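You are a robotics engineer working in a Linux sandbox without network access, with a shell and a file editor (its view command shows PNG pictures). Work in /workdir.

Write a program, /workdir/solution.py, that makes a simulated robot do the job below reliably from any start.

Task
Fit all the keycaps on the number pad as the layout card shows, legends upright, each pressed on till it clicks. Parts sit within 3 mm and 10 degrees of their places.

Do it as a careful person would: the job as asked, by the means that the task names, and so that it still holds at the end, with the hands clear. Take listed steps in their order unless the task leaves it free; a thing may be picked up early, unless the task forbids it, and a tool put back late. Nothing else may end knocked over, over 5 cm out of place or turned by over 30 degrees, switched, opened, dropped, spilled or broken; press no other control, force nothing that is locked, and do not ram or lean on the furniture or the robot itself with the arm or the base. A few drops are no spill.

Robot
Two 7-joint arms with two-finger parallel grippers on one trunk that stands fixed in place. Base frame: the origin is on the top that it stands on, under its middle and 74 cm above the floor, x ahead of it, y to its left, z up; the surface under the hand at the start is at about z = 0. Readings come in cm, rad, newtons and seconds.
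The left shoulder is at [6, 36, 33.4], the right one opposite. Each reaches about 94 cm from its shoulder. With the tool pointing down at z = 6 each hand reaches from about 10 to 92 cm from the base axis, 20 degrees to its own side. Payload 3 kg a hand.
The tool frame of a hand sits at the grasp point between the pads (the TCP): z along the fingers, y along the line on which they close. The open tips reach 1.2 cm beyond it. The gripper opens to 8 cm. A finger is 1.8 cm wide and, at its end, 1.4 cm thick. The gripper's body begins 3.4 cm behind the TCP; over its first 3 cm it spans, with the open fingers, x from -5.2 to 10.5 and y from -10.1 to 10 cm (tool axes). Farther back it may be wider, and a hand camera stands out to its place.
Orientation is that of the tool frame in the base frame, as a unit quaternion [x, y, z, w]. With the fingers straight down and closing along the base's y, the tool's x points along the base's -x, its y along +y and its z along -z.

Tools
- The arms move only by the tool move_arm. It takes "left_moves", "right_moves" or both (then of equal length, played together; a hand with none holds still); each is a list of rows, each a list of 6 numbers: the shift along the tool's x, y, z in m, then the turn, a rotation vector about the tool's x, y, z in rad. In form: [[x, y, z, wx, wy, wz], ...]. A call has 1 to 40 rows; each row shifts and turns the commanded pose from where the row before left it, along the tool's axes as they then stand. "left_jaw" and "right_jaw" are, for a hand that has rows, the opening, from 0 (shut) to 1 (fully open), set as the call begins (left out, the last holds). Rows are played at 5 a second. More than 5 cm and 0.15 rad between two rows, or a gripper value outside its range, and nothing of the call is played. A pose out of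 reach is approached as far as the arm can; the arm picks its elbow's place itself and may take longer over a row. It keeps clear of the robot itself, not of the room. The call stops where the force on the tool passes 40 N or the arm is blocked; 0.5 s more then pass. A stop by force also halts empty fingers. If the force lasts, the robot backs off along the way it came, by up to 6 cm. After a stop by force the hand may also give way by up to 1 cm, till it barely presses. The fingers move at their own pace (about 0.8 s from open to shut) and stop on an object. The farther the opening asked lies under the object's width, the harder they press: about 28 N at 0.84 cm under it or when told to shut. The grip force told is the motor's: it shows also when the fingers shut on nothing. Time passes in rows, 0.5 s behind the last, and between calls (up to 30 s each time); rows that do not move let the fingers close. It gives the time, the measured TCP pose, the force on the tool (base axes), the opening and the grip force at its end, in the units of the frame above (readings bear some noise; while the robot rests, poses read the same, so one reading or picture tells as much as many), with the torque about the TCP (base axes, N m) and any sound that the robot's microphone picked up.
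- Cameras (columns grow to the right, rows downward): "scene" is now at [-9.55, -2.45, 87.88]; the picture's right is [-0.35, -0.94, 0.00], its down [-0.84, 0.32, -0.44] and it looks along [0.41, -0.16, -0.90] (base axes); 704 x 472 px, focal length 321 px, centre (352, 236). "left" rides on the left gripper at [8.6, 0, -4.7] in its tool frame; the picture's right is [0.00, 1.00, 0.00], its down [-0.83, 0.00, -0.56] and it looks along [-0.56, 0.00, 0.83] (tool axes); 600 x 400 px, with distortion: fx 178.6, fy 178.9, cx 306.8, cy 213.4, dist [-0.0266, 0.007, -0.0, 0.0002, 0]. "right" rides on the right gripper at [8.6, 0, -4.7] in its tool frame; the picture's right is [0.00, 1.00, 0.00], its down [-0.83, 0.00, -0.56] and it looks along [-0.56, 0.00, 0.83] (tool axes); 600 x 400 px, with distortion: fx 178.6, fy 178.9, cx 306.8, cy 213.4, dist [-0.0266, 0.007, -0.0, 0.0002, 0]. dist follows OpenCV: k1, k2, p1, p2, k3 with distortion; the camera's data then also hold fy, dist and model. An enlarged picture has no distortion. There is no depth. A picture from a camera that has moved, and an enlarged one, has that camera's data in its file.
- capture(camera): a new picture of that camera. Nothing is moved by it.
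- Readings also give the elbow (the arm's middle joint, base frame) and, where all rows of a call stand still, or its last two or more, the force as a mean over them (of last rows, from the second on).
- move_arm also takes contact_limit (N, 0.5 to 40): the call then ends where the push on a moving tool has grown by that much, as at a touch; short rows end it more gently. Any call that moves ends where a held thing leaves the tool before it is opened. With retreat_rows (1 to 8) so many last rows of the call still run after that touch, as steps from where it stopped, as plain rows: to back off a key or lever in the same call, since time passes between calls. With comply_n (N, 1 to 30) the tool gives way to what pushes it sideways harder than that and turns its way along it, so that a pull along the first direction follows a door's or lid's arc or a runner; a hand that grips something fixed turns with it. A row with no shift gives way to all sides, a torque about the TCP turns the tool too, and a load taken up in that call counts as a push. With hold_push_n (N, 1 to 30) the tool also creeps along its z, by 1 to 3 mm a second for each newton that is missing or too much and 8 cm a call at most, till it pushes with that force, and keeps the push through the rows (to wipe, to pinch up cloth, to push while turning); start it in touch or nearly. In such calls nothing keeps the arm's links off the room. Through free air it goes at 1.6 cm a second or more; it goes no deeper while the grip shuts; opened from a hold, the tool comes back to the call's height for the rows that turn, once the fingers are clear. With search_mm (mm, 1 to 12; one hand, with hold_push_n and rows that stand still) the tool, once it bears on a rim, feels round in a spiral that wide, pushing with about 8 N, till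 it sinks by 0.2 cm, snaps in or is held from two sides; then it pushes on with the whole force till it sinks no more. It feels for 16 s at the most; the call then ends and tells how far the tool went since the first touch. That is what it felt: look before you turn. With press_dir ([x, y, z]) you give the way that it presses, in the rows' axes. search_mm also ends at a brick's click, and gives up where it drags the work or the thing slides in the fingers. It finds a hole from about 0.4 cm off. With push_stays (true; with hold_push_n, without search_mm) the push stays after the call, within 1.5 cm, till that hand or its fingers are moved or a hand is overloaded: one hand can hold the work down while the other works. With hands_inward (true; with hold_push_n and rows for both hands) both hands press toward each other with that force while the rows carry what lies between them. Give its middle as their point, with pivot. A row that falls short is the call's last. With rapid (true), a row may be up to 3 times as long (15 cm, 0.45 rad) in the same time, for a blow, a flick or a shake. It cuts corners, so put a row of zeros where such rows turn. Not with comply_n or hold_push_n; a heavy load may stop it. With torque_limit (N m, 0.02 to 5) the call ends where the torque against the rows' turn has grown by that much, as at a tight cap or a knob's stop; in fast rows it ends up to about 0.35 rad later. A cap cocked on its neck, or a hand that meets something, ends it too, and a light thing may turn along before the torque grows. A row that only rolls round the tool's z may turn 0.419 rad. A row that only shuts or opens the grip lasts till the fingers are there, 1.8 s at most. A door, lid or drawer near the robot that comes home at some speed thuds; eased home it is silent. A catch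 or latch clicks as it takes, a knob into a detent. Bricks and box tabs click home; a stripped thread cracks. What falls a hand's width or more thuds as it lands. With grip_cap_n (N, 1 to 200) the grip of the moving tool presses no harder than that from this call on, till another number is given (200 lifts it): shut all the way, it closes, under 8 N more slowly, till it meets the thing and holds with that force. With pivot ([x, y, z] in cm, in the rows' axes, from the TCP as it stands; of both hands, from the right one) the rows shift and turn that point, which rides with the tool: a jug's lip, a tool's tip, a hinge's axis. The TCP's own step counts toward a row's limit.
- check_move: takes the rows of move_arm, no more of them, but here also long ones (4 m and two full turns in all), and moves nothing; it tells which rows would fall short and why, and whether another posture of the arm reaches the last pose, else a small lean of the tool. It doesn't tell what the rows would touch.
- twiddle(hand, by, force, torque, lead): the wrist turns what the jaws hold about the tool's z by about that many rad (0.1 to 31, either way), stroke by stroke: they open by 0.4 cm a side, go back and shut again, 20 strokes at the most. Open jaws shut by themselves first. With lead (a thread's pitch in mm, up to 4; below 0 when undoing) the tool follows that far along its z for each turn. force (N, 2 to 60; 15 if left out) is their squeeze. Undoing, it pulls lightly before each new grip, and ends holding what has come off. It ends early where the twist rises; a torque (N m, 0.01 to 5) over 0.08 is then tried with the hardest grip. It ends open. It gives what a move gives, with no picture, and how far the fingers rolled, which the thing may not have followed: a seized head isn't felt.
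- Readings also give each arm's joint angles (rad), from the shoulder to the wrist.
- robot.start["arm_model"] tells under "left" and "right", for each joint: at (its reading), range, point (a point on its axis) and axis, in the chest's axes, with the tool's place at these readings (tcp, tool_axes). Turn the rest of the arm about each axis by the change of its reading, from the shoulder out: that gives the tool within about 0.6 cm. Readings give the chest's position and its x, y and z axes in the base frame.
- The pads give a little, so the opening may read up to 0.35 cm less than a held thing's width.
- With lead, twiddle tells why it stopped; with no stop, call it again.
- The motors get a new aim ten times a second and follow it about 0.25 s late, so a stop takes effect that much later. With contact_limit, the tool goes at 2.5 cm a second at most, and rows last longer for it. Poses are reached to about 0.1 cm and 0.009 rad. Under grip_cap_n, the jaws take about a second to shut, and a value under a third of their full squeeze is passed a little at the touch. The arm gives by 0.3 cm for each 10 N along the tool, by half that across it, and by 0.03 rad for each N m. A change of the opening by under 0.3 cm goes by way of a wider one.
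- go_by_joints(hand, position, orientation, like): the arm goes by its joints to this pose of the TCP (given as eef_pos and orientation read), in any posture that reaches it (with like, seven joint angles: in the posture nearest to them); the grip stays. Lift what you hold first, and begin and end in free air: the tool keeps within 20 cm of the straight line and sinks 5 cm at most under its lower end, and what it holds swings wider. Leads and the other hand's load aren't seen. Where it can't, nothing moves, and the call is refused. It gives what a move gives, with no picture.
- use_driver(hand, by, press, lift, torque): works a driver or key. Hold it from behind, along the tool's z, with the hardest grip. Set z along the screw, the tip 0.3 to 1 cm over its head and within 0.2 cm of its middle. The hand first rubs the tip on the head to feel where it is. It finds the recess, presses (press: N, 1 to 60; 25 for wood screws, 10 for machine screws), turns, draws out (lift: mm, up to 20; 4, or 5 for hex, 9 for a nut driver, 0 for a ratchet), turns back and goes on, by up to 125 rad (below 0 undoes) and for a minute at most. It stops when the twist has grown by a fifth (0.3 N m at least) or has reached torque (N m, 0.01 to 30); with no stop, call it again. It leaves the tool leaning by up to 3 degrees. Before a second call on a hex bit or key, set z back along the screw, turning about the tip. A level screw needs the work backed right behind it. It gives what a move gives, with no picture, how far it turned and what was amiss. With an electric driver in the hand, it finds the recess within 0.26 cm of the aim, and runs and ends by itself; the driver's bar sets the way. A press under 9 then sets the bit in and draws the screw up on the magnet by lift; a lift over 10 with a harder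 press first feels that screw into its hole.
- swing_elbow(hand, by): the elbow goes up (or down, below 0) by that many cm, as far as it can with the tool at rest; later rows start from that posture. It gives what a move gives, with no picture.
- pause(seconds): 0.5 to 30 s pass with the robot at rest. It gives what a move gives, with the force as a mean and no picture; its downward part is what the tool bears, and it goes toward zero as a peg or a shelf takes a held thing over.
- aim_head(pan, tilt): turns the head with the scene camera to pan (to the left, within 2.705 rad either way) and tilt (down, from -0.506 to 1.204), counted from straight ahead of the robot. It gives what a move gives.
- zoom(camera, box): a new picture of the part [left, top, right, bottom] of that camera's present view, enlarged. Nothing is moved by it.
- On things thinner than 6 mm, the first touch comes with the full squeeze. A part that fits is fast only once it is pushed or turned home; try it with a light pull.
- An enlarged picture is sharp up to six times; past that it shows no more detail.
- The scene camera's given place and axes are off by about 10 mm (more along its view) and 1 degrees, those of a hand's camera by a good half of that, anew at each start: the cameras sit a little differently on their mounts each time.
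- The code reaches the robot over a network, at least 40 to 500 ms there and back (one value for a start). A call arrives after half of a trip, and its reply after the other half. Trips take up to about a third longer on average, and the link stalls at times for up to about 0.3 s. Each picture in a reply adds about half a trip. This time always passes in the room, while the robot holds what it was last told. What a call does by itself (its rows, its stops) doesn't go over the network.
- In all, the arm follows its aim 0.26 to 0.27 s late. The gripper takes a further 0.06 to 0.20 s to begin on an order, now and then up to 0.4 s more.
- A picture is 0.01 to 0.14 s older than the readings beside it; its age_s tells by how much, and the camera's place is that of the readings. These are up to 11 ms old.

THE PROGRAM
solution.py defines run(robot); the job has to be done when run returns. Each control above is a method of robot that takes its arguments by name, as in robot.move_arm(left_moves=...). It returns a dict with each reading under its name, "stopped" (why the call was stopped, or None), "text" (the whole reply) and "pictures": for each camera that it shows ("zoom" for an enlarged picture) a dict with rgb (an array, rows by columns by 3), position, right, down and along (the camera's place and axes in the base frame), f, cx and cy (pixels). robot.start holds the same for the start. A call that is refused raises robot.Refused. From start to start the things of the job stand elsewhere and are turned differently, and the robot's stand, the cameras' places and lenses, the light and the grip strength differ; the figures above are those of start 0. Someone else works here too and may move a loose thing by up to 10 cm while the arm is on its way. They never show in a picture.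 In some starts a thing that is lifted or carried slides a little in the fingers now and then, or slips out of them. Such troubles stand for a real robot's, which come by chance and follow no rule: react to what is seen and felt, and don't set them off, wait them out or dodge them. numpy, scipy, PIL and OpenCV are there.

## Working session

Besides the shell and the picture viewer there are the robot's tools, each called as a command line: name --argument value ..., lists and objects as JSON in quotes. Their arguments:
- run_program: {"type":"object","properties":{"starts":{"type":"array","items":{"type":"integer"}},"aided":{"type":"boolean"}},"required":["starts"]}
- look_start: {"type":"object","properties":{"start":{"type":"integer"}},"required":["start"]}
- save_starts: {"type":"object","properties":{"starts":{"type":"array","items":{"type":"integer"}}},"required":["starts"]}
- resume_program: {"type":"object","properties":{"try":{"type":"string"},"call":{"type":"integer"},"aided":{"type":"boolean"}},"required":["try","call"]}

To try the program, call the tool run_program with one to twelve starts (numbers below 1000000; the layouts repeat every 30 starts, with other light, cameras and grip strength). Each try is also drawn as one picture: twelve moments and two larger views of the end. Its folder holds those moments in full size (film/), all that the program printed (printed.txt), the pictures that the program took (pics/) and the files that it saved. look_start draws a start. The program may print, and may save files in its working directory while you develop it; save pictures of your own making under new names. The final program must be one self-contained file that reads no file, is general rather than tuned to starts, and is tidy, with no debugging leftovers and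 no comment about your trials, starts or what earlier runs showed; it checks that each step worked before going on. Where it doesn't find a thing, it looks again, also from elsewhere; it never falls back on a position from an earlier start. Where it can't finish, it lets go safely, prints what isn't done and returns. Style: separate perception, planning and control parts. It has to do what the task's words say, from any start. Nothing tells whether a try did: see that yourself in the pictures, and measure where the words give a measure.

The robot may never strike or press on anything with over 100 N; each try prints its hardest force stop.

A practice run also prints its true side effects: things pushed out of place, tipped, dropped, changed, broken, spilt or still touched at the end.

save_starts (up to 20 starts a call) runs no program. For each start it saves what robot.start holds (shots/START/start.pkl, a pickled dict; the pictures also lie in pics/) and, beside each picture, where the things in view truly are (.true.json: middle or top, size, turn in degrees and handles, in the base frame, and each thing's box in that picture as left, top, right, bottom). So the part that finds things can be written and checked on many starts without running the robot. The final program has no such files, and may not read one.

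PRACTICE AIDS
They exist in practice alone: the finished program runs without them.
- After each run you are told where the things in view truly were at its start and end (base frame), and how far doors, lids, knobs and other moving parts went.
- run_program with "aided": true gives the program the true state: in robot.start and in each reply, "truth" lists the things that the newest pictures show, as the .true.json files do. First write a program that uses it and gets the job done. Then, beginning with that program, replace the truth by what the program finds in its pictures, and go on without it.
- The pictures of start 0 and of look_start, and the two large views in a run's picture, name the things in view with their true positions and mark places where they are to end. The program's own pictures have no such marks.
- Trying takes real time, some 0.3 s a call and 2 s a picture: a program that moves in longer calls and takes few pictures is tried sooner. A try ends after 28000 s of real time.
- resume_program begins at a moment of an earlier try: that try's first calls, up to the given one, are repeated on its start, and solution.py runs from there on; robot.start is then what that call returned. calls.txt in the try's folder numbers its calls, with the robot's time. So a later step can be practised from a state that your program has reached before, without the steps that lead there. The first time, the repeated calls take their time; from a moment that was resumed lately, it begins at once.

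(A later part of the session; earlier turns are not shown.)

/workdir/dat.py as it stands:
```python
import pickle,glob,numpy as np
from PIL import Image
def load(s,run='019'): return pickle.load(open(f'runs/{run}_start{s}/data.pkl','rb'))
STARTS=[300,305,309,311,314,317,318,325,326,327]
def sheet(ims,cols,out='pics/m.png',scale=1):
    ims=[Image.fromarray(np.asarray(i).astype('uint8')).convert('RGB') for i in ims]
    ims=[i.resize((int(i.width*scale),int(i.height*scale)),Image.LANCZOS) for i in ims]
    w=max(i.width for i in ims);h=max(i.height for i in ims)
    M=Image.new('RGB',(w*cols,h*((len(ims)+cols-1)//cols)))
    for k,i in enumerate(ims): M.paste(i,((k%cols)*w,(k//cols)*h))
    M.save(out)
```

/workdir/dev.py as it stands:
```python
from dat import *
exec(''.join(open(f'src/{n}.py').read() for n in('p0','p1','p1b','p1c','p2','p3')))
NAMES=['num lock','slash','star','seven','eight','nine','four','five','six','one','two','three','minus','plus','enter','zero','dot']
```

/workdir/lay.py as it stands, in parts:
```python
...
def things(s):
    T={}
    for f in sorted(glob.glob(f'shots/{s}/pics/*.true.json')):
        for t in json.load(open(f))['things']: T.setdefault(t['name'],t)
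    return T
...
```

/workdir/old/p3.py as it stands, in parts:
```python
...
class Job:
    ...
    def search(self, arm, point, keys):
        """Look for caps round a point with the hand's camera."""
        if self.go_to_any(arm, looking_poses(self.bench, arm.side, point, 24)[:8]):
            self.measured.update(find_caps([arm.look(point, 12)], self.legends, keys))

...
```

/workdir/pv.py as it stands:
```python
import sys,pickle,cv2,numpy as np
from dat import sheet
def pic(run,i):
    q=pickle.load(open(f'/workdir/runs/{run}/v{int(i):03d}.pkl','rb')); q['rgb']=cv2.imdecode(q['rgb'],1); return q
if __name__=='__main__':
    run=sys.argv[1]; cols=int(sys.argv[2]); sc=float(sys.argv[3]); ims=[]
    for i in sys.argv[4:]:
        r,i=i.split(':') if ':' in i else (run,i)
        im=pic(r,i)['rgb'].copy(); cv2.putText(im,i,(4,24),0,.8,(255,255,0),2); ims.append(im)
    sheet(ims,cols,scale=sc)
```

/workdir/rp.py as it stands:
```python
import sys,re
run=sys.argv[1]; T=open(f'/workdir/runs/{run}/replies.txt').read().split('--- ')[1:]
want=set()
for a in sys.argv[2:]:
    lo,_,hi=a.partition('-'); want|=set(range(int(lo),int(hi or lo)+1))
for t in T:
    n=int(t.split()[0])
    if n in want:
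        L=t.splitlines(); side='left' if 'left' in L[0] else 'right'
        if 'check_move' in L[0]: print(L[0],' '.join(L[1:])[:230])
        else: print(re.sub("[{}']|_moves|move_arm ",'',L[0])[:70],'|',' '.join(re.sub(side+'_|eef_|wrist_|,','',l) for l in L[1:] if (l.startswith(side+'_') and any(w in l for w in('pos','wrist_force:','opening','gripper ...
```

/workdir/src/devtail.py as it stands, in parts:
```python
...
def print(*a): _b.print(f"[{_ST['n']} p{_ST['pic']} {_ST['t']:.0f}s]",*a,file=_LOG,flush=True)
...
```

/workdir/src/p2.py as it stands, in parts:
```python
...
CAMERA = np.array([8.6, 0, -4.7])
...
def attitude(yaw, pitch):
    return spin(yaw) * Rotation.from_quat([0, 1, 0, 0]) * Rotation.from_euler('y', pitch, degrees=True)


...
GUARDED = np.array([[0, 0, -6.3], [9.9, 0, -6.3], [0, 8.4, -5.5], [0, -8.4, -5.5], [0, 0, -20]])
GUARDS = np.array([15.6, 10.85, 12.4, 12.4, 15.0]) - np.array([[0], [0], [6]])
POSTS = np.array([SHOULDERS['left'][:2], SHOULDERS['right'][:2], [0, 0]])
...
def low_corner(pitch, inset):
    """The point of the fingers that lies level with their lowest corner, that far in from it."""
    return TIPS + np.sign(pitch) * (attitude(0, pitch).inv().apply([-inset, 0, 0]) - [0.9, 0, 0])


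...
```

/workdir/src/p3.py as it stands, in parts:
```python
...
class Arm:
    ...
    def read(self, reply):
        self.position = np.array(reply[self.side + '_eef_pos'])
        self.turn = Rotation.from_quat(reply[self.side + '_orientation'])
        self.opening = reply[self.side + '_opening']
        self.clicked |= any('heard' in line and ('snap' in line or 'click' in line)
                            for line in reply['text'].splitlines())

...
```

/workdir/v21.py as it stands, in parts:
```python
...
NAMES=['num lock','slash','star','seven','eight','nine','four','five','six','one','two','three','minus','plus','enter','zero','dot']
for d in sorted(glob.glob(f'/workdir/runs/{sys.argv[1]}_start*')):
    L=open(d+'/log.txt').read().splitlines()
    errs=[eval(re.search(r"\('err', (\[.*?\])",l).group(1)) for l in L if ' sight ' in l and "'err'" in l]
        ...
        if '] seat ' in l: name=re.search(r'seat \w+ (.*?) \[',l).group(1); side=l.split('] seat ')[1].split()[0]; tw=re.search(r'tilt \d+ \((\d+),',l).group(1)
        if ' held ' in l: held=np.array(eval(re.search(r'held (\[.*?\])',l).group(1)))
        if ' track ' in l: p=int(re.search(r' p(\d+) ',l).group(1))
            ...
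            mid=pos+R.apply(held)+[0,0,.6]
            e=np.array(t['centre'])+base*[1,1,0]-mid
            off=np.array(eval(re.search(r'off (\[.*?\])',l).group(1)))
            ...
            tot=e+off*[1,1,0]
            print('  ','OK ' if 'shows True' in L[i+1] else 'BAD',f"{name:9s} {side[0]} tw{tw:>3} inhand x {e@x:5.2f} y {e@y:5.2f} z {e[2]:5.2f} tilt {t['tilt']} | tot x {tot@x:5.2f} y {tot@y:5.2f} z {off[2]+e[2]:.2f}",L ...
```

```bash
cd /workdir; python3 - <<'E'
s=open('v21.py').read()
s=s.replace("if ' held ' in l:","if '  held [' in l:")
s=s.replace("""    errs=[eval(re.search(r"\\('err', (\\[.*?\\])",l).group(1)) for l in L if ' sight ' in l and "'err'" in l]
    base=np.median(errs,0); print(d[-8:],'base',base,np.std(errs,0).round(2))""","""    E={'left':[],'right':[]}
    for l in L:
        m=re.search(r'\\] (seat|fetch) (\\w+)',l)
        if m: side=m.group(2)
        if ' sight ' in l and "'err'" in l: E[side].append(eval(re.search(r"\\('err', (\\[.*?\\])",l).group(1)))
    B={s:np.mean([x for x in e if abs(np.array(x)).max()<.35],0) for s,e in E.items() if e}; print(d[-8:],B)""")
s=s.replace("e=np.array(t['centre'])+base*","e=np.array(t['centre'])+B[side]*")
s=s.replace("""            print('  ','OK ' if""","""            if 'shows True' not in L[i+1] or abs(tot[:2]).max()>.11: print('  ','OK ' if""")
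s=s.replace("L[i+1].split('shows')[1][5:90])","L[i+1].split('shows')[1][5:90]); ALL.append([e@x,e@y,tot@x,tot@y])")
s=s.replace("for d in sorted","ALL=[]\nfor d in sorted",1)
s=s.replace("; ALL.append([e@x,e@y,tot@x,tot@y])","\n            ALL.append([e@x,e@y,tot@x,tot@y,side=='right'])")
s+="A=np.array(ALL)\nfor r in (0,1): print(r,(A[:,4]==r).sum(),A[A[:,4]==r].mean(0).round(3),A[A[:,4]==r].std(0).round(3))\n"
open('v21.py','w').write(s)
E
python3 v21.py 030
```

```text
0_start0 {'left': array([-0.02529412,  0.02941176, -0.03      ]), 'right': array([ 0.12636364, -0.00818182, -0.03      ])}
   OK  six       r tw  0 inhand x  0.16 y -0.14 z -0.02 tilt 0 | tot x  0.15 y -0.19 z 0.17  0.93 [0.01, 0.15, 0.0] ('err', [0.12, -0.01, -0.13], -9.8, 'tilt', 2)
   OK  nine      r tw270 inhand x -0.15 y -0.04 z  0.02 tilt 0 | tot x -0.13 y -0.06 z 0.17  0.92 [-0.09, -0.04, 0.0] ('err', [0.15, 0.05, -0.03], 0.2, 'tilt', 0)
   BAD num lock  r tw  0 inhand x -0.08 y -0.10 z  0.01 tilt 0 | tot x -0.10 y -0.14 z 0.18 e 0.29 [-0.08, -0.34, 0.0] ('err', [-0.38, -0.09, 0.17], -0.7, 'tilt', 0)
   OK  five      r tw270 inhand x -0.29 y -0.05 z -0.01 tilt 1 | tot x -0.23 y -0.06 z 0.11  0.97 [-0.03, -0.0, 0.0] ('err', [0.16, -0.0, -0.03], 2.1, 'tilt', 0)
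   OK  plus      r tw 90 inhand x  0.06 y  0.08 z -0.02 tilt 3 | tot x  0.12 y  0.10 z 0.24  0.93 [0.03, 0.03, 0.0] ('err', [0.1, -0.01, -0.03], -0.9, 'tilt', 0)
_start14 {'left': array([-0.06,  0.02, -0.03]), 'right': array([ 0.11230769, -0.06846154, -0.03      ])}
   OK  two       r tw180 inhand x -0.04 y -0.11 z -0.03 tilt 0 | tot x -0.10 y -0.12 z 0.13  0.96 [0.03, 0.0, 0.0] ('err', [0.1, -0.11, -0.03], 0.2, 'tilt', 0)
   BAD seven     r tw180 inhand x  0.18 y -0.09 z  0.00 tilt 1 | tot x  0.20 y -0.10 z 0.09 e 0.37 [0.36, -0.12, 0.0] ('err', [-0.17, 0.76, 0.17], 2.0, 'tilt', 61)
   OK  num lock  r tw270 inhand x  0.13 y  0.08 z  0.01 tilt 0 | tot x  0.12 y  0.05 z 0.25  0.96 [-0.0, -0.03, 0.0] ('err', [0.13, 0.03, -0.03], -0.1, 'tilt', 0)
   OK  plus      r tw 90 inhand x -0.22 y -0.11 z -0.07 tilt 0 | tot x -0.16 y -0.11 z 0.04  0.93 [-0.03, -0.15, 0.0] ('err', [0.08, -0.01, -0.03], 2.9, 'tilt', 0)
   OK  one       r tw 90 inhand x -0.19 y -0.07 z -0.04 tilt 1 | tot x -0.24 y -0.11 z 0.12  0.87 [-0.03, -0.09, 0.0] ('err', [0.15, 0.01, -0.03], -0.0, 'tilt', 0)
   OK  nine      l tw  0 inhand x  0.00 y -0.11 z -0.02 tilt 0 | tot x -0.01 y -0.12 z 0.24  0.94 [0.03, 0.0, 0.0] ('err', [0.0, 0.05, -0.03], 0.5, 'tilt', 0)
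   OK  eight     l tw 90 inhand x  0.13 y  0.07 z -0.04 tilt 2 | tot x  0.15 y  0.03 z 0.13  0.97 [0.0, -0.03, 0.0] ('err', [-0.09, 0.01, -0.03], 0.3, 'tilt', 0)
_start17 {'left': array([-0.01875, -0.0425 , -0.03   ]), 'right': array([-0.01692308,  0.11769231, -0.03      ])}
   OK  enter     r tw270 inhand x -0.01 y -0.13 z  0.02 tilt 0 | tot x  0.01 y -0.15 z 0.13  0.89 [0.0, 0.0, 0.0] ('err', [0.01, 0.17, -0.03], 1.0, 'tilt', 0)
   OK  plus      r tw 90 inhand x  0.08 y  0.18 z  0.02 tilt 1 | tot x  0.15 y  0.19 z 0.32  0.92 [-0.09, -0.09, 0.0] ('err', [0.04, 0.17, -0.03], 1.0, 'tilt', 0)
   OK  six       r tw 90 inhand x  0.11 y  0.07 z  0.01 tilt 0 | tot x  0.14 y  0.02 z 0.19  0.94 [-0.0, -0.03, 0.0] ('err', [-0.04, 0.17, -0.03], 3.0, 'tilt', 0)
   OK  one       r tw180 inhand x -0.13 y -0.02 z  0.03 tilt 0 | tot x -0.15 y -0.06 z 0.23  0.94 [0.03, 0.0, 0.0] ('err', [-0.04, 0.14, -0.03], 1.2, 'tilt', 0)
   BAD minus     r tw270 inhand x  0.08 y -0.10 z  0.03 tilt 0 | tot x  0.07 y -0.16 z 0.24 e 0.19 [0.15, 0.12, 0.0] ('err', [0.01, -0.39, 0.07], 0.5, 'tilt', 48)
   OK  minus     r tw180 inhand x -0.18 y  0.04 z  0.02 tilt 0 | tot x -0.16 y  0.01 z 0.17  0.96 [0.03, 0.0, 0.0] ('err', [-0.02, 0.14, -0.03], 0.3, 'tilt', 0)
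   BAD four      r tw270 inhand x -0.17 y -0.09 z -0.02 tilt 0 | tot x -0.18 y -0.12 z 0.06 e 0.08 [-0.36, 0.18, 0.0] ('err', [-0.36, -0.13, -0.03], -5.6, 'tilt', 39)
_start24 {'left': array([-0.00818182,  0.02363636, -0.03      ]), 'right': array([-0.03      , -0.15090909, -0.03      ])}
   OK  four      r tw270 inhand x -0.13 y  0.17 z -0.04 tilt 1 | tot x -0.11 y  0.13 z 0.11  0.96 [0.03, -0.0, 0.0] ('err', [0.01, -0.07, -0.03], 0.8, 'tilt', 0)
   BAD star      r tw 90 inhand x -0.11 y -0.18 z  0.04 tilt 0 | tot x -0.14 y -0.13 z 0.19 e 0.36 [-0.18, -0.21, 0.0] ('err', [-0.73, 0.97, 0.17], -8.2, 'tilt', 61)
   OK  star      r tw 90 inhand x -0.13 y -0.16 z -0.02 tilt 0 | tot x -0.13 y -0.12 z 0.14  0.89 [0.03, -0.0, 0.0] ('err', [-0.04, -0.12, -0.03], 1.8, 'tilt', 0)
   OK  nine      r tw270 inhand x -0.04 y  0.21 z -0.01 tilt 1 | tot x -0.04 y  0.18 z 0.09  0.92 [0.03, 0.03, 0.0] ('err', [0.0, -0.07, -0.03], -0.2, 'tilt', 0)
   OK  five      r tw270 inhand x -0.13 y  0.13 z -0.01 tilt 0 | tot x -0.16 y  0.10 z 0.22  0.92 [0.0, 0.03, 0.0] ('err', [0.02, -0.16, -0.03], -2.2, 'tilt', 0)
   OK  six       l tw  0 inhand x  0.01 y -0.06 z -0.04 tilt 0 | tot x  0.04 y -0.12 z 0.15  0.96 [-0.03, 0.06, 0.0] ('err', [0.02, 0.06, -0.03], 1.1, 'tilt', 0)
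_start27 {'left': array([ 0.    ,  0.0475, -0.03  ]), 'right': array([-0.051875, -0.074375, -0.03    ])}
   OK  slash     r tw 90 inhand x  0.13 y -0.12 z -0.04 tilt 0 | tot x  0.16 y -0.08 z 0.15  0.97 [0.03, -0.06, 0.0] ('err', [-0.06, -0.03, -0.03], -1.2, 'tilt', 0)
   OK  one       r tw 90 inhand x  0.17 y -0.09 z -0.05 tilt 0 | tot x  0.14 y -0.09 z 0.13  0.92 [-0.0, -0.06, 0.0] ('err', [-0.03, -0.05, -0.03], -0.4, 'tilt', 0)
   OK  three     r tw 90 inhand x -0.00 y -0.10 z -0.03 tilt 0 | tot x -0.05 y -0.12 z 0.11  0.93 [-0.03, 0.0, 0.0] ('err', [-0.01, -0.09, -0.03], 0.7, 'tilt', 0)
   OK  enter     r tw 90 inhand x -0.05 y -0.12 z  0.02 tilt 0 | tot x -0.03 y -0.11 z 0.12  0.93 [-0.06, 0.0, 0.0] ('err', [-0.05, -0.03, -0.03], -1.2, 'tilt', 0)
   OK  minus     r tw180 inhand x -0.08 y  0.05 z -0.02 tilt 2 | tot x -0.12 y  0.04 z 0.14  0.94 [0.0, 0.03, 0.0] ('err', [-0.06, -0.06, -0.03], -0.5, 'tilt', 0)
0_start9 {'left': array([ 0.01, -0.01, -0.03]), 'right': array([-0.109375,  0.0675  , -0.03    ])}
   OK  minus     r tw180 inhand x -0.11 y  0.14 z  0.02 tilt 0 | tot x -0.12 y  0.16 z 0.16  0.9 [0.03, -0.0, 0.0] ('err', [-0.1, 0.08, -0.03], -0.2, 'tilt', 0)
   BAD seven     r tw180 inhand x -0.22 y  0.05 z -0.07 tilt 0 | tot x -0.26 y  0.07 z 0.12 e 0.2 [0.36, 0.03, 0.0] ('err', [3.59, -2.69, 2.37], -174.1, 'tilt', 180)
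   OK  enter     r tw270 inhand x -0.06 y -0.10 z  0.04 tilt 0 | tot x -0.07 y -0.15 z 0.28  0.87 [-0.03, 0.06, 0.0] ('err', [-0.05, 0.13, -0.03], -3.0, 'tilt', 0)
   BAD num lock  r tw180 inhand x -0.35 y  0.13 z -0.06 tilt 0 | tot x -0.30 y  0.15 z 0.09 e 0.28 [0.09, -0.33, 0.0] ('err', [1.11, -2.58, 2.17], -130.1, 'tilt', 103)
   OK  num lock  r tw180 inhand x  0.04 y  0.15 z -0.04 tilt 1 | tot x  0.00 y  0.12 z 0.18  0.94 [0.0, 0.0, 0.0] ('err', [-0.07, 0.09, -0.03], -1.1, 'tilt', 0)
   OK  four      r tw180 inhand x  0.06 y  0.12 z  0.00 tilt 1 | tot x  0.04 y  0.11 z 0.11  0.96 [0.0, 0.03, 0.0] ('err', [-0.06, -0.02, -0.03], -2.0, 'tilt', 0)
   BAD nine      r tw 90 inhand x  0.15 y  0.07 z  0.04 tilt 1 | tot x  0.15 y  0.06 z 0.27 e 0.21 [-0.15, -0.24, 0.0] ('err', [0.7, 0.1, 0.17], -0.0, 'tilt', 64)
   OK  nine      r tw180 inhand x  0.14 y  0.06 z -0.01 tilt 0 | tot x  0.12 y  0.06 z 0.17  0.96 [0.03, -0.0, 0.0] ('err', [-0.1, 0.1, -0.03], -2.1, 'tilt', 0)
   OK  five      r tw180 inhand x -0.22 y  0.12 z -0.04 tilt 1 | tot x -0.19 y  0.11 z 0.07  0.97 [-0.0, -0.03, 0.0] ('err', [-0.09, 0.12, -0.03], -0.0, 'tilt', 0)
   OK  six       r tw180 inhand x -0.00 y  0.15 z -0.06 tilt 0 | tot x  0.02 y  0.12 z 0.12  0.96 [-0.0, -0.03, 0.0] ('err', [-0.1, 0.01, -0.03], -3.0, 'tilt', 0)
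0 27 [-0.009 -0.011 -0.007 -0.013  0.   ] [0.054 0.048 0.056 0.058 0.   ]
1 65 [-0.026 -0.005 -0.026 -0.007  1.   ] [0.116 0.098 0.115 0.095 0.   ]
```

```bash
cd /workdir; cat > v22.py <<'E'
from dev import *
import re,glob,pickle,sys
for d in sorted(glob.glob(f'/workdir/runs/{sys.argv[1]}_start*')):
    T={int(x.split()[0]):x for x in open(d+'/replies.txt').read().split('--- ')[1:]}
    D={'left':[],'right':[]}
    for f in sorted(glob.glob(d+'/v*.pkl')):
        q=pickle.load(open(f,'rb')); h=T[q['n']].splitlines()[0]
        side='left' if "'left'" in h else 'right' if "'right'" in h else None
        if not side or 'zoom' not in h: continue
        tx=T[q['n']-1]
        try: pos=np.array(eval(re.search(side+r'_eef_pos: (\[.*?\])',tx).group(1))); R=Rotation.from_quat(eval(re.search(side+r'_orientation: (\[.*?\])',tx).group(1)))
        except Exception: continue
        e=np.array(q['position'])-pos-R.apply(CAMERA); D[side].append(np.r_[e,R.inv().apply(e)])
    for s,v in D.items(): print(d[-8:],s,len(v),np.median(v,0).round(3),np.std(v,0).round(3))
print(T[q['n']]); print({k:v for k,v in q.items() if k not in('rgb','truth')})
E
python3 v22.py 030
```

```text
0_start0 left 79 [-0.033 -0.024  0.108 -0.008 -0.02  -0.113] [0.027 0.024 0.017 0.029 0.024 0.019]
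0_start0 right 70 [ 0.129  0.008  0.022 -0.069 -0.081 -0.036] [0.028 0.023 0.017 0.07  0.052 0.023]
_start14 left 38 [-0.02  -0.008  0.108  0.026 -0.016 -0.105] [0.026 0.023 0.017 0.03  0.026 0.02 ]
_start14 right 71 [ 0.119 -0.039  0.021 -0.015 -0.089 -0.021] [0.028 0.027 0.02  0.073 0.081 0.03 ]
_start17 left 38 [ 0.018 -0.046  0.108 -0.024 -0.013 -0.113] [0.028 0.029 0.02  0.033 0.03  0.019]
_start17 right 73 [ 0.005  0.136  0.018 -0.087  0.027 -0.044] [0.03  0.021 0.014 0.052 0.093 0.021]
_start24 left 43 [-0.005  0.015  0.105  0.013 -0.014 -0.105] [0.029 0.032 0.017 0.029 0.031 0.02 ]
_start24 right 49 [ 0.004 -0.098  0.017  0.019 -0.005 -0.01 ] [0.031 0.026 0.018 0.048 0.088 0.02 ]
_start27 left 22 [ 0.023  0.01   0.09   0.006  0.01  -0.092] [0.029 0.023 0.015 0.026 0.028 0.017]
_start27 right 58 [-0.054 -0.047  0.016  0.041  0.013 -0.009] [0.023 0.023 0.019 0.048 0.063 0.023]
0_start9 left 107 [ 0.049 -0.03   0.109 -0.013  0.029 -0.117] [0.031 0.022 0.018 0.025 0.025 0.018]
0_start9 right 119 [-0.092  0.084  0.017 -0.05   0.099 -0.029] [0.033 0.027 0.019 0.064 0.073 0.027]
1477 zoom {'camera': 'left', 'box': [237, 100, 537, 300]}
1.93 times; it has an f, cx and cy of its own

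{'position': array([20.17,  4.65, 17.47]), 'right': array([ 8.684e-01,  4.958e-01, -7.000e-04]), 'down': array([ 0.4681, -0.8194,  0.3309]), 'along': array([ 0.1634, -0.2877, -0.9437]), 'f': 345.3, 'cx': 140.1, 'cy': 224.3, 'age_s': 0.029, 'n': 1477}
```

```bash
cd /workdir; grep -n "" runs/030_start9/log.txt | sed -n 185,262p | cut -c1-180; python3 rp.py 030_start9 686-740
```

```text
185:[585 p106 972s] fetch right seven [28.2, -11.0, 1.1] -30 tilt 102 (180, 40, 2.0, -0.1, -0.75)
186:[589 p106 993s]     lower 5 False pinch 1.14 F [-0.5, -0.4, -0.2] 
187:[591 p106 997s]   held [-0.23, -0.0, 1.47] opening 1.75
188:[595 p106 1007s]     lower 3 False pinch 1.4 F [1.0, -0.6, 1.0] 
189:[595 p106 1007s]   release [28.41, -11.08, 0.94] tilt 34 off [-0.8, -17.5, -1.3] opening 1.75
190:[598 p106 1012s]   enter right
191:[600 p106 1019s] inspect [28.1, -10.9, 1.3] ['seven']
192:[603 p107 1022s]   still missing []
193:[603 p107 1022s] seat right seven [28.4, -11.1, 1.0] -30 tilt 0 (90, 15, 1.4, 0.17, -0.7)
194:[606 p108 1024s]   sight [28.4, -11.1, 0.4] -30.0 ('err', [-0.1, -0.0, -0.03], 0.0, 'tilt', 0)
195:[609 p108 1030s]     lower 5 False pinch 1.16 F [-0.7, 0.4, -0.1] 
196:[611 p108 1034s]   held [-0.85, -0.0, 1.97] opening 1.4
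197:[614 p109 1037s]   track [-0.01, 0.01, 0.06] 11
198:[617 p109 1043s]     lower 4 False pinch 3.11 F [-0.4, -0.9, 0.1] 
199:[617 p109 1043s]   release [29.25, 6.41, 2.33] tilt 0 off [0.05, -0.02, 0.09] opening 1.4
200:[621 p110 1048s]   shows True 0.91 [-0.03, -0.06, 0.0] ('err', [-0.1, 0.03, -0.03], 0.0, 'tilt', 0)
201:[624 p110 1057s]     lower 5 True pinch 3.1 F [-0.8, 0.3, 0.9] click
202:[626 p110 1060s] inspect [36.4, -14.0, 0.8] ['eight']
203:[629 p111 1063s]   still missing []
204:[629 p111 1063s] seat right eight [36.4, -14.1, 1.0] -136 tilt 0 (270, 15, 1.4, 0.17, -0.7)
205:[632 p112 1068s]   sight [36.39, -14.03, 0.4] -136.3 ('err', [-0.11, 0.07, -0.03], -0.3, 'tilt', 0)
206:[635 p112 1074s]     lower 5 False pinch 1.23 F [-0.4, 0.3, -0.7] 
207:[638 p112 1079s]   held [-0.9, 0.0, 1.94] opening 1.38
208:[641 p113 1082s]   track [-0.01, 0.04, -0.09] 8
209:[645 p113 1089s]     lower 4 False pinch 3.18 F [0.3, 0.1, 1.4] 
210:[645 p113 1089s]   release [29.17, 4.53, 2.41] tilt 0 off [-0.03, -0.04, 0.17] opening 1.38
211:[649 p114 1094s]   shows True 0.98 [-0.0, -0.03, 0.0] ('err', [-0.1, 0.06, -0.03], -0.1, 'tilt', 0)
212:[652 p114 1103s]     lower 5 True pinch 3.11 F [1.1, -0.2, 2.2] click
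213:[654 p114 1106s] inspect [23.3, 19.9, 0.8] ['six']
214:[657 p115 1108s]   still missing []
215:[657 p115 1108s] seat right six [23.1, 19.9, 1.0] 39 tilt 0 (180, 15, 1.4, 0.17, -0.7)
216:[660 p116 1111s]   sight [23.1, 19.84, 0.4] 39.1 ('err', [-0.1, 0.14, -0.03], 0.1, 'tilt', 0)
217:[662 p116 1115s]     lower 5 False pinch 1.29 F [-0.1, 0.2, -0.3] 
218:[665 p116 1121s]   held [-0.88, -0.0, 1.94] opening 1.41
219:[668 p117 1126s]   track [0.01, -0.05, 0.05] 8
220:[676 p117 1138s]     lower 4 False pinch 3.18 F [0.9, 0.6, 0.4] 
221:[676 p117 1138s]   release [27.33, 2.59, 2.42] tilt 0 off [0.03, -0.02, 0.18] opening 1.41
222:[680 p118 1142s]   shows True 0.96 [-0.0, -0.03, 0.0] ('err', [-0.1, 0.01, -0.03], -3.0, 'tilt', 0)
223:[684 p118 1152s]     lower 5 True pinch 3.1 F [-0.3, -0.3, 1.9] click
224:[686 p118 1155s] inspect [11.8, -25.5, 0.8] ['star']
225:[689 p119 1157s]   still missing []
226:[689 p119 1157s] fetch right star [11.9, -25.5, 0.6] 123 tilt 0 (270, 53, 1.8, -0.1, -0.78)
227:[692 p120 1164s]   sight [11.92, -25.5, 0.0] 122.8 ('err', [-0.08, -0.0, -0.03], -0.2, 'tilt', 0)
228:[697 p120 1172s]     lower 5 False pinch 0.67 F [-0.3, -0.7, 1.1] 
229:[705 p120 1182s] !! setback: the right arm fell short
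230:[711 p120 1194s]     lower 3 True pinch 1.05 F [0.0, 0.4, 1.2] 
231:[711 p120 1194s]   release [28.11, -10.82, 0.49] tilt 3 off [-3.0, -13.42, -1.75] opening 1.52
232:[715 p120 1200s]   enter right
233:[717 p120 1204s] inspect [28.1, -10.8, 1.1] ['star']
234:[720 p121 1207s]   still missing []
235:[720 p121 1207s] seat right star [28.3, -10.3, 1.0] 151 tilt 0 (270, 15, 1.4, 0.17, -0.7)
236:[723 p122 1210s]   sight [28.22, -10.41, 0.4] 151.4 ('err', [-0.18, -0.11, 0.37], 0.4, 'tilt', 0)
237:[726 p122 1216s]     lower 5 False pinch 1.16 F [0.2, -0.3, -0.6] 
238:[728 p122 1221s] !! setback: the fingers did not close on the cap as planned
239:[729 p122 1223s]   enter right
240:[731 p122 1227s] inspect [28.2, -10.4, 1.0] ['star']
241:[734 p123 1230s]   still missing []
242:[734 p123 1230s] seat right star [27.9, -10.5, 1.0] 151 tilt 0 (180, 15, 1.4, 0.17, -0.7)
243:[737 p124 1234s] !! setback: the cap is not where it was seen
244:[738 p124 1236s]   enter right
245:[740 p124 1241s] scan [27.9, -10.5, 0.4] ['star']
246:[743 p125 1244s]   spots [[22.6, -10.0, 0.7], [27.3, 3.6, 2.3]]
247:[743 p125 1244s] inspect [22.6, -10.0, 0.7] ['star']
248:[746 p126 1246s]   still missing []
249:[746 p126 1246s] seat right star [22.5, -10.0, 1.0] 156 tilt 0 (270, 15, 1.4, 0.17, -0.7)
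250:[749 p127 1248s]   sight [22.48, -10.18, 0.4] 155.7 ('err', [-0.22, -0.08, 0.37], -0.3, 'tilt', 0)
251:[752 p127 1254s]     lower 5 False pinch 1.2 F [-0.3, 0.2, -0.3] 
252:[755 p127 1258s] !! STOP stopped in row 1 (right hand): the held thing left the tool; the commanded pose is now the
253:[756 p127 1260s] !! setback: the fingers did not close on the cap as planned
254:[757 p127 1262s]   enter right
255:[759 p127 1266s] inspect [22.5, -10.2, 1.0] ['star']
256:[762 p128 1269s]   still missing []
257:[762 p128 1269s] seat right star [22.5, -10.0, 1.0] 155 tilt 0 (180, 15, 1.4, 0.17, -0.7)
258:[765 p129 1274s]   sight [22.28, -9.92, 0.4] 154.9 ('err', [-0.32, 0.18, 0.37], -0.1, 'tilt', 0)
259:[768 p129 1279s]     lower 5 False pinch 1.14 F [0.0, 0.0, -0.8] 
260:[770 p129 1284s] !! setback: the fingers did not close on the cap as planned
261:[771 p129 1286s]   enter right
262:[773 p129 1291s] inspect [22.3, -9.9, 1.0] ['star']
686 right: 2 | pos: [27.38 2.08 6.71] force: [0.5 -0.3 -0.1] opening: 0.03 gripper_force: 4.7
687 check_move {'right_moves': 1} every row is in reach
688 right: 6 | pos: [17.41 -16.24 7.57] force: [-0.4 0.1 0.8] opening: 0.03 gripper_force: 4.5
689 zoom camera: right, box: [303, 124, 432, 211] | 
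690 check_move {'right_moves': 4} every row is in reach
691 right: 9, right_jaw: 0.32499581161680113 | pos: [15.45 -23.12 5.91] force: [-0.3 -0.6 -0.3] opening: 2.62 gripper_force: 0.0
692 zoom camera: right, box: [245, 197, 368, 279] | 
693 right: 6 | pos: [12.6 -24.96 3.34] force: [-0.5 0.6 0.0] opening: 2.62 gripper_force: 0.1
694 right: 1 | pos: [12.61 -24.95 3.35] force: [-0.4 -0.3 -1.0] opening: 2.62 gripper_force: 0.0
695 right: 1 | pos: [12.61 -24.95 3.35] force: [0.2 -0.2 -0.2] opening: 2.62 gripper_force: 0.0
696 right: 1 | pos: [12.61 -24.95 3.35] force: [0.5 0.5 -0.6] opening: 2.62 gripper_force: 0.0
697 right: 8, contact_limit: 5 | pos: [12.52 -24.96 1.95] force: [-0.3 -0.7 1.1] opening: 2.62 gripper_force: 0.1
698 right: 1 | pos: [12.54 -25.08 1.86] force: [0.4 -0.3 1.0] opening: 2.62 gripper_force: 0.0
699 right: 1 | pos: [12.45 -25.09 1.84] force: [-0.7 0.2 0.1] opening: 2.62 gripper_force: 0.0
700 right: 1 | pos: [12.45 -25.09 1.84] force: [0.0 0.0 0.5] opening: 2.62 gripper_force: 0.0
701 right: 1 | pos: [12.45 -25.09 1.84] force: [0.6 0.2 0.7] opening: 2.62 gripper_force: 0.0
702 right: 3, grip_cap_n: 8, right_jaw: 0.0 | pos: [12.45 -25.09 1.83] force: [0.5 -0.6 0.6] opening: 1.52 gripper_force: 6.6
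703 right: 7 | pos: [12.45 -25.09 1.83] force: [-0.2 0.3 0.0] opening: 1.52 gripper_force: 6.6 right hand out of reach approached as far as the arm can: row 1 (row 1: the arm would meet the robot's body; short by 0.9 cm and 0.0 rad)
704 right: 7 | pos: [12.45 -25.09 1.83] force: [-0.4 0.5 0.2] opening: 1.52 gripper_force: 6.4 right hand out of reach approached as far as the arm can: row 1 (row 1: the arm would meet the robot's body; short by 0.8 cm and 0.0 rad)
705 right: 7 | pos: [12.45 -25.09 1.83] force: [0.2 0.6 0.2] opening: 1.52 gripper_force: 6.6 right hand out of reach approached as far as the arm can: row 1 (row 1: the arm would meet the robot's body; short by 0.9 cm and 0.0 rad)
706 right: 10 | pos: [12.45 -25.12 2.08] force: [0.4 -0.5 -1.2] opening: 1.52 gripper_force: 6.9 right hand out of reach approached as far as the arm can: row 1 (row 1: the arm would meet the robot's body; short by 0.6 cm and 0.0 rad)
707 check_move {'right_moves': 2} every row is in reach
708 right: 9 | pos: [28.28 -10.62 2.23] force: [-2.1 -5.1 3.2] opening: 1.52 gripper_force: 7.1
709 right: 3 | pos: [28.33 -10.41 6.86] force: [-0.3 -0.3 -0.3] opening: 1.52 gripper_force: 6.9
710 right: 5 | pos: [28.33 -10.31 3.36] force: [0.0 -1.3 -0.1] opening: 1.52 gripper_force: 6.5
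711 right: 11, contact_limit: 3 | pos: [28.38 -10.33 2.36] force: [0.0 0.4 1.2] opening: 1.52 gripper_force: 7.2
712 right: 3, grip_cap_n: 8, right_jaw: 0.29000000000000004 | pos: [28.38 -10.32 2.36] force: [-0.8 0.5 -0.5] opening: 2.34 gripper_force: 0.0
713 right: 4 | pos: [28.37 -10.35 3.03] force: [-0.1 0.5 -0.1] opening: 2.34 gripper_force: 0.0
714 right: 4 | pos: [28.36 -10.42 6.06] force: [0.2 0.1 -0.8] opening: 2.34 gripper_force: 0.0
715 right: 3 | pos: [28.36 -10.41 8.03] force: [0.6 0.1 -0.1] opening: 2.34 gripper_force: 0.0
716 right: 8 | pos: [28.19 -10.43 37.93] force: [-0.4 0.4 0.7] opening: 2.34 gripper_force: 0.0
717 go_by_joints hand: right, position: [33.9724485721799, -0.75028906 | pos: [33.99 -0.79 39.98] force: [-0.3 0.3 0.4] opening: 2.34 gripper_force: 0.0
718 check_move {'right_moves': 2} every row is in reach
719 right: 8 | pos: [31.57 -4.55 10.25] force: [-0.6 -0.5 0.5] opening: 2.34 gripper_force: 0.1
720 zoom camera: right, box: [236, 103, 377, 197] | 
721 check_move {'right_moves': 7} every row is in reach
722 right: 3, right_jaw: 0.275 | pos: [28.73 -9.47 6.83] force: [0.2 -0.2 0.0] opening: 2.34 gripper_force: 0.0
723 zoom camera: right, box: [241, 189, 375, 278] | 
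724 right: 5 | pos: [27.98 -10.59 3.58] force: [0.0 -0.1 -0.2] opening: 2.3 gripper_force: 0.0
725 right: 1 | pos: [27.98 -10.7 3.56] force: [0.4 0.9 -0.1] opening: 2.3 gripper_force: 0.1
726 right: 6, contact_limit: 5 | pos: [28.07 -10.66 2.5] force: [0.2 -0.3 -0.6] opening: 2.3 gripper_force: 0.1
727 right: 3, grip_cap_n: 8, right_jaw: 0.0 | pos: [28.08 -10.64 2.57] force: [-0.1 0.5 -0.2] opening: 0.01 gripper_force: 6.3
728 right: 3, grip_cap_n: 8, right_jaw: 0.275 | pos: [28.06 -10.67 2.53] force: [-0.6 0.1 0.2] opening: 2.2 gripper_force: 0.1
729 right: 7 | pos: [28.07 -10.66 8.06] force: [-0.3 0.7 0.3] opening: 2.2 gripper_force: 0.0
730 right: 8 | pos: [28.13 -10.64 37.97] force: [0.4 0.3 0.3] opening: 2.2 gripper_force: 0.1
731 go_by_joints hand: right, position: [33.9724485721799, -0.75028906 | pos: [33.99 -0.76 39.99] force: [-0.3 0.2 -0.3] opening: 2.2 gripper_force: 0.1
732 check_move {'right_moves': 2} every row is in reach
733 right: 8 | pos: [31.93 -4.15 10.18] force: [-0.4 0.0 0.5] opening: 2.2 gripper_force: 0.0
734 zoom camera: right, box: [238, 102, 379, 196] | 
735 check_move {'right_moves': 8} every row is in reach
736 right: 13, right_jaw: 0.275 | pos: [28.77 -10.74 6.84] force: [0.3 -0.2 -1.0] opening: 2.2 gripper_force: 0.1
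737 zoom camera: right, box: [239, 190, 372, 278] | 
738 right: 3 | pos: [28.76 -10.75 7.97] force: [0.2 -0.7 0.0] opening: 2.2 gripper_force: 0.0
739 right: 8 | pos: [28.68 -10.8 37.93] force: [-0.4 -0.1 0.4] opening: 2.2 gripper_force: 0.1
740 go_by_joints hand: right, position: [33.9724485721799, -0.75028906 | pos: [33.94 -0.74 39.96] force: [0.3 0.6 -0.2] opening: 2.2 gripper_force: 0.1
```

```bash
cd /workdir; cat v15.py; cat lay.py; cat > v23.py <<'E'
from dev import *
import lay
for s in range(30):
    for t in lay.things(s):
        if 'keycap' in t['name']:
            d=np.linalg.norm(POSTS-t['centre'][:2],axis=1)
            if d[:2].min()<13.5 or d[2]<8.5: print(s,t['name'],t['centre'],t['yaw'],d.round(1))
# model reach: post at origin, cap at (d,0)
def need(h,p,s,inset=.2):
    R=attitude(180+h,p); part=low_corner(p,inset)+[0,s,0]
    G=R.apply(GUARDED-part)[:,:2]
    return max(max(-g[0]+np.sqrt(max(r*r-g[1]**2,0)),0) for g,r in zip(G,GUARDS[0]))
for p in (40,48,52,55):
    for s in (0,1,2,3):
        print(p,s,' '.join(f"{min(need(h,p,s),need(h,p,-s)):5.1f}" for h in range(0,91,10)))
E
python3 v23.py
```

```text
from dev import *
from pv import pic
import time,lay
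print(low_corner(15,.2),low_corner(-14,.2),low_corner(52,.4))
for s in (0,5,9,14,17,324,327,303,321,313,320):
    T0=lay.things(s%30); p=T0['number pad']; pad=Pad(*p['centre'][:2],p['yaw'])
    caps={k:Cap(k,np.array(T0[n+' keycap']['centre'])-[0,0,.6],spin(T0[n+' keycap']['yaw']),(1,1)) for k,n in enumerate(NAMES) if n+' keycap' in T0}
    tents,trays,boards=[],[],[]
    if s<30:
        vs=[View(pic(f'026_start{s}',i)) for i in range(1,20)]; i=max(i for i,v in enumerate(vs) if v.f<400 and v.position[2]>70); wide=vs[i]
        L=[Legend(*l) for l in pickle.load(open(f'runs/026_start{s}/legends.pkl','rb'))]
        seen=find_caps(vs[i+1:i+13],L,set(KEYS)); M=SceneMap()
        for k in seen:
            if k in caps: M.learn(seen[k].position,caps[k].position)
        tents=[M(f) for f in find_tents(wide)]; trays,boards=find_flat_things(wide,pad)
        trays=[Frame(*M([t.x,t.y]),t.yaw) for t in trays]; boards=[(Frame(*M([t.x,t.y]),t.yaw),sd) for t,sd in boards]
        print(s,len(seen),'seen')
    B=Bench(tents,trays,boards,pad,set(),caps)
    for k,c in caps.items():
        if not any(cheapest_first(seating_grips(B,sd,c)) for sd in SHOULDERS):
            t=time.time(); o=cheapest_first([(cost,sd,g) for sd in SHOULDERS for cost,g in fetching_grips(B,sd,c)])
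            print(s,NAMES[k],c.middle[:2],len(o),round(time.time()-t,1),[(round(float(cost),1),sd[0],round(wrap(c.yaw+g.twist)),g.pitch,round(float(g.level),2),round(float(B.room(g.pose(sd,c))/3),2)) for cost,sd,g in o[:4]])
import json,glob,numpy as np
def things(s):
    T={}
    for f in sorted(glob.glob(f'shots/{s}/pics/*.true.json')):
        for t in json.load(open(f))['things']: T.setdefault(t['name'],t)
    return T
if __name__=='__main__':
  for s in range(30):
    T=things(s); caps={k.replace(' keycap',''):v for k,v in T.items() if 'keycap' in k}
    card=[v for k,v in T.items() if 'layout' in k]
    pad=T['number pad']; out=f"{s} n={len(caps)} pad {pad['centre'][:2]} {pad['yaw']}"
    if card:
        c=card[0]; a=np.radians(c['yaw']); ex=np.array([np.cos(a),np.sin(a)]); ey=np.array([-ex[1],ex[0]])
        d=[]
        for k,v in caps.items():
            q=np.array(v['centre'][:2])-c['centre'][:2]; u,w=q@ex,q@ey
            d.append((round(np.hypot(max(0,abs(u)-21),max(0,abs(w)-9.65)),1),round(u),k))
        out+=f" card {sorted(d)[:3]}"
    P=np.array([v['centre'][:2] for v in caps.values()])
    D=np.linalg.norm(P[:,None]-P[None],axis=2)+np.eye(len(P))*99
    a=np.radians(pad['yaw']); ex=np.array([np.cos(a),np.sin(a)]); ey=np.array([-ex[1],ex[0]]); q=P-pad['centre'][:2]
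    dp=np.hypot(np.maximum(0,abs(q@ex)-4.5),np.maximum(0,abs(q@ey)-5.85))
    out+=f" nn {D.min():.1f} pad {dp.min():.1f} mast {P[np.argmin(np.linalg.norm(P,axis=1))]} base {np.linalg.norm(np.c_[P[:,0]-6,abs(P[:,1])-36],axis=1).min():.1f}"
    print(out.replace('np.float64',''))Traceback (most recent call last):
  File "/workdir/v23.py", line 5, in <module>
    if 'keycap' in t['name']:
                   ~^^^^^^^^
TypeError: string indices must be integers, not 'str'
```

```bash
cd /workdir; sed -i 's/for t in lay.things(s):/for t in lay.things(s).values():/' v23.py; python3 v23.py; python3 lay.py | cut -c1-200
```

```text
3 star keycap [17.3, -31.0, 0.6] -57.0 [67.9 12.4 35.5]
5 six keycap [13.3, 26.0, 0.6] -36.0 [12.4 62.4 29.2]
9 star keycap [12.0, -25.5, 0.6] 123.0 [61.8 12.1 28.2]
9 three keycap [3.8, 24.8, 0.6] 99.0 [11.4 60.8 25.1]
13 num lock keycap [11.4, 24.4, 0.6] 36.0 [12.8 60.6 26.9]
14 slash keycap [17.3, 33.9, 0.6] -18.0 [11.5 70.8 38.1]
17 num lock keycap [17.8, 35.8, 0.6] 34.0 [11.8 72.8 40. ]
20 nine keycap [15.1, 26.8, 0.6] -106.0 [12.9 63.5 30.8]
21 plus keycap [11.3, -24.9, 0.6] -19.0 [61.1 12.3 27.3]
24 enter keycap [9.1, 25.1, 0.6] 88.0 [11.3 61.2 26.7]
27 four keycap [7.8, -24.9, 0.6] -94.0 [60.9 11.2 26.1]
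40 0  28.1  27.8  26.7  24.9  22.5  21.0  21.6  21.6  21.1  20.2
40 1  28.1  27.4  26.0  23.9  21.3  20.4  20.7  20.6  20.1  19.2
40 2  28.0  27.0  25.2  22.9  20.0  19.7  19.9  19.6  19.1  18.2
40 3  27.8  26.5  24.4  21.8  18.7  19.0  19.0  18.7  18.1  17.2
48 0  30.4  29.9  28.5  26.2  23.1  21.6  22.0  21.8  21.1  19.9
48 1  30.3  29.5  27.7  25.1  21.7  20.9  21.1  20.8  20.1  18.9
48 2  30.2  29.0  26.9  24.0  20.2  20.2  20.2  19.8  19.0  17.9
48 3  30.0  28.5  26.0  22.7  19.3  19.5  19.3  18.8  18.0  16.9
52 0  31.4  30.8  29.3  26.7  23.2  21.9  22.1  21.9  21.1  19.8
52 1  31.3  30.4  28.5  25.6  21.8  21.2  21.3  20.9  20.0  18.8
52 2  31.2  30.0  27.7  24.4  20.2  20.5  20.4  19.9  19.0  17.8
52 3  31.0  29.4  26.8  23.1  19.6  19.7  19.4  18.8  17.9  16.8
55 0  32.0  31.5  29.8  27.1  23.3  22.1  22.3  21.9  21.0  19.7
55 1  32.0  31.1  29.1  26.0  21.8  21.4  21.4  20.9  20.0  18.7
55 2  31.9  30.6  28.2  24.7  20.4  20.6  20.5  19.9  18.9  17.7
55 3  31.7  30.1  27.2  23.3  19.8  19.9  19.5  18.9  17.9  16.7
0 n=15 pad [18.2, -5.4] 97.0 nn 3.9 pad 4.2 mast [ 6.2 -6.5] base 17.4
1 n=15 pad [27.8, 3.5] -90.0 nn 5.0 pad 4.6 mast [11.3  6.8] base 16.5
2 n=15 pad [27.8, 3.5] -90.0 nn 4.1 pad 4.0 mast [18.   0.6] base 20.3
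3 n=15 pad [27.8, -6.5] -90.0 nn 4.7 pad 3.2 mast [14.6  2.3] base 12.4
4 n=15 pad [27.8, 3.5] -90.0 nn 4.7 pad 5.3 mast [ 8.6 -4.6] base 14.0
5 n=15 pad [37.0, 6.6] 87.0 nn 4.6 pad 3.8 mast [ 9.2 14.2] base 12.4
6 n=15 pad [27.8, 13.5] -90.0 nn 4.6 pad 3.8 mast [7.4 8.2] base 21.6
7 n=15 pad [23.0, 2.9] -95.0 nn 4.8 pad 5.0 mast [10.6  3.2] base 16.0
8 n=15 pad [27.8, -1.5] -90.0 nn 5.3 pad 4.4 mast [12.6 -4.6] base 20.0
9 n=15 pad [27.8, 3.5] -90.0 nn 4.7 pad 2.5 mast [ 7.4 -7.3] base 11.4
10 n=15 pad [27.8, 3.5] -90.0 nn 4.5 pad 5.3 mast [ 7.3 -7.4] base 21.5
11 n=12 pad [27.8, 8.5] -90.0 card [((4.8), -26, 'nine'), ((5.7), 9, 'star'), ((5.8), 1, 'plus')] nn 4.8 pad 2.7 mast [12.4  7.1] base 20.8
12 n=15 pad [27.8, -6.5] -90.0 nn 4.3 pad 3.1 mast [ 9.7 11.9] base 15.6
13 n=15 pad [27.8, 13.5] -90.0 nn 4.5 pad 4.2 mast [14.9  2.7] base 12.8
14 n=15 pad [27.8, 8.5] -90.0 nn 4.6 pad 3.8 mast [12.5  2.3] base 11.5
15 n=15 pad [27.8, 3.5] -90.0 nn 4.1 pad 3.1 mast [11.8  2.9] base 18.6
16 n=15 pad [30.9, 4.9] -91.0 nn 5.7 pad 3.7 mast [8.9 6.3] base 15.6
17 n=14 pad [27.8, 3.5] -90.0 card [((3.8), -24, 'slash'), ((4.2), -13, 'nine'), ((4.2), 4, 'two')] nn 4.3 pad 4.6 mast [13.3  7.1] base 11.8
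18 n=15 pad [21.1, 3.3] -5.0 nn 4.4 pad 5.1 mast [12.6 11.9] base 17.1
19 n=15 pad [20.1, -7.3] -106.0 nn 4.4 pad 5.2 mast [14.6  3.7] base 14.2
20 n=15 pad [27.8, 3.5] -90.0 nn 4.7 pad 2.7 mast [11.7  4. ] base 12.9
21 n=15 pad [27.8, 3.5] -90.0 nn 4.0 pad 3.7 mast [13.4  0.8] base 12.3
22 n=15 pad [22.8, -1.5] -90.0 nn 4.0 pad 3.7 mast [ 5.5 11.6] base 16.8
23 n=15 pad [27.8, 13.5] -90.0 nn 5.0 pad 5.6 mast [7.2 7.2] base 15.9
24 n=15 pad [27.8, 3.5] -90.0 nn 4.9 pad 4.2 mast [13.5 -3.1] base 11.3
25 n=15 pad [15.5, -1.9] -90.0 nn 5.4 pad 3.7 mast [14.9 11.3] base 13.9
26 n=10 pad [17.1, 4.5] 77.0 card [((5.1), -2, 'two'), ((5.6), -27, 'enter'), ((6.5), -7, 'three')] nn 4.7 pad 7.7 mast [ 8.5 -7. ] base 14.8
27 n=15 pad [27.8, -6.5] -90.0 nn 4.2 pad 2.6 mast [5.9 7.2] base 11.2
28 n=13 pad [15.6, 3.1] -77.0 card [((6.0), -18, 'six'), ((10.8), 2, 'three'), ((11.7), -16, 'num lock')] nn 4.8 pad 9.1 mast [ 24.5 -13.4] base 15.6
29 n=15 pad [27.8, 3.5] -90.0 nn 5.9 pad 3.6 mast [ 9.2 14.4] base 17.3
```

```bash
cd /workdir; sed -i 's/attitude(180+h,p)/attitude(h,p)/' v23.py; python3 v23.py | tail -16
```

```text
40 0  14.1  14.0  13.8  13.5  13.1  13.2  15.2  17.2  18.9  20.2
40 1  14.1  13.8  13.4  12.9  12.3  12.9  14.7  16.4  18.0  19.2
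40 2  13.9  13.4  12.8  12.1  11.4  12.7  14.2  15.7  17.0  18.2
40 3  13.7  12.9  12.1  11.3  11.1  12.3  13.6  14.9  16.1  17.2
48 0  12.3  12.3  12.2  12.1  11.9  12.1  14.3  16.4  18.3  19.9
48 1  12.3  12.0  11.8  11.5  11.2  12.0  13.9  15.7  17.5  18.9
48 2  12.1  11.7  11.3  10.8  10.4  11.7  13.4  15.0  16.6  17.9
48 3  11.9  11.3  10.7  10.1  10.1  11.4  12.8  14.3  15.7  16.9
52 0  11.4  11.4  11.4  11.3  11.3  11.6  13.9  16.1  18.1  19.8
52 1  11.3  11.2  11.0  10.8  10.6  11.5  13.4  15.4  17.2  18.8
52 2  11.2  10.8  10.5  10.1   9.9  11.3  13.0  14.7  16.3  17.8
52 3  11.0  10.4   9.9   9.4   9.7  11.0  12.5  14.0  15.4  16.8
55 0  10.7  10.7  10.7  10.7  10.7  11.2  13.5  15.8  17.9  19.7
55 1  10.7  10.5  10.3  10.2  10.2  11.2  13.1  15.1  17.0  18.7
55 2  10.5  10.2   9.9   9.6   9.7  11.0  12.7  14.4  16.1  17.7
55 3  10.3   9.8   9.3   9.1   9.4  10.7  12.2  13.7  15.3  16.7
```

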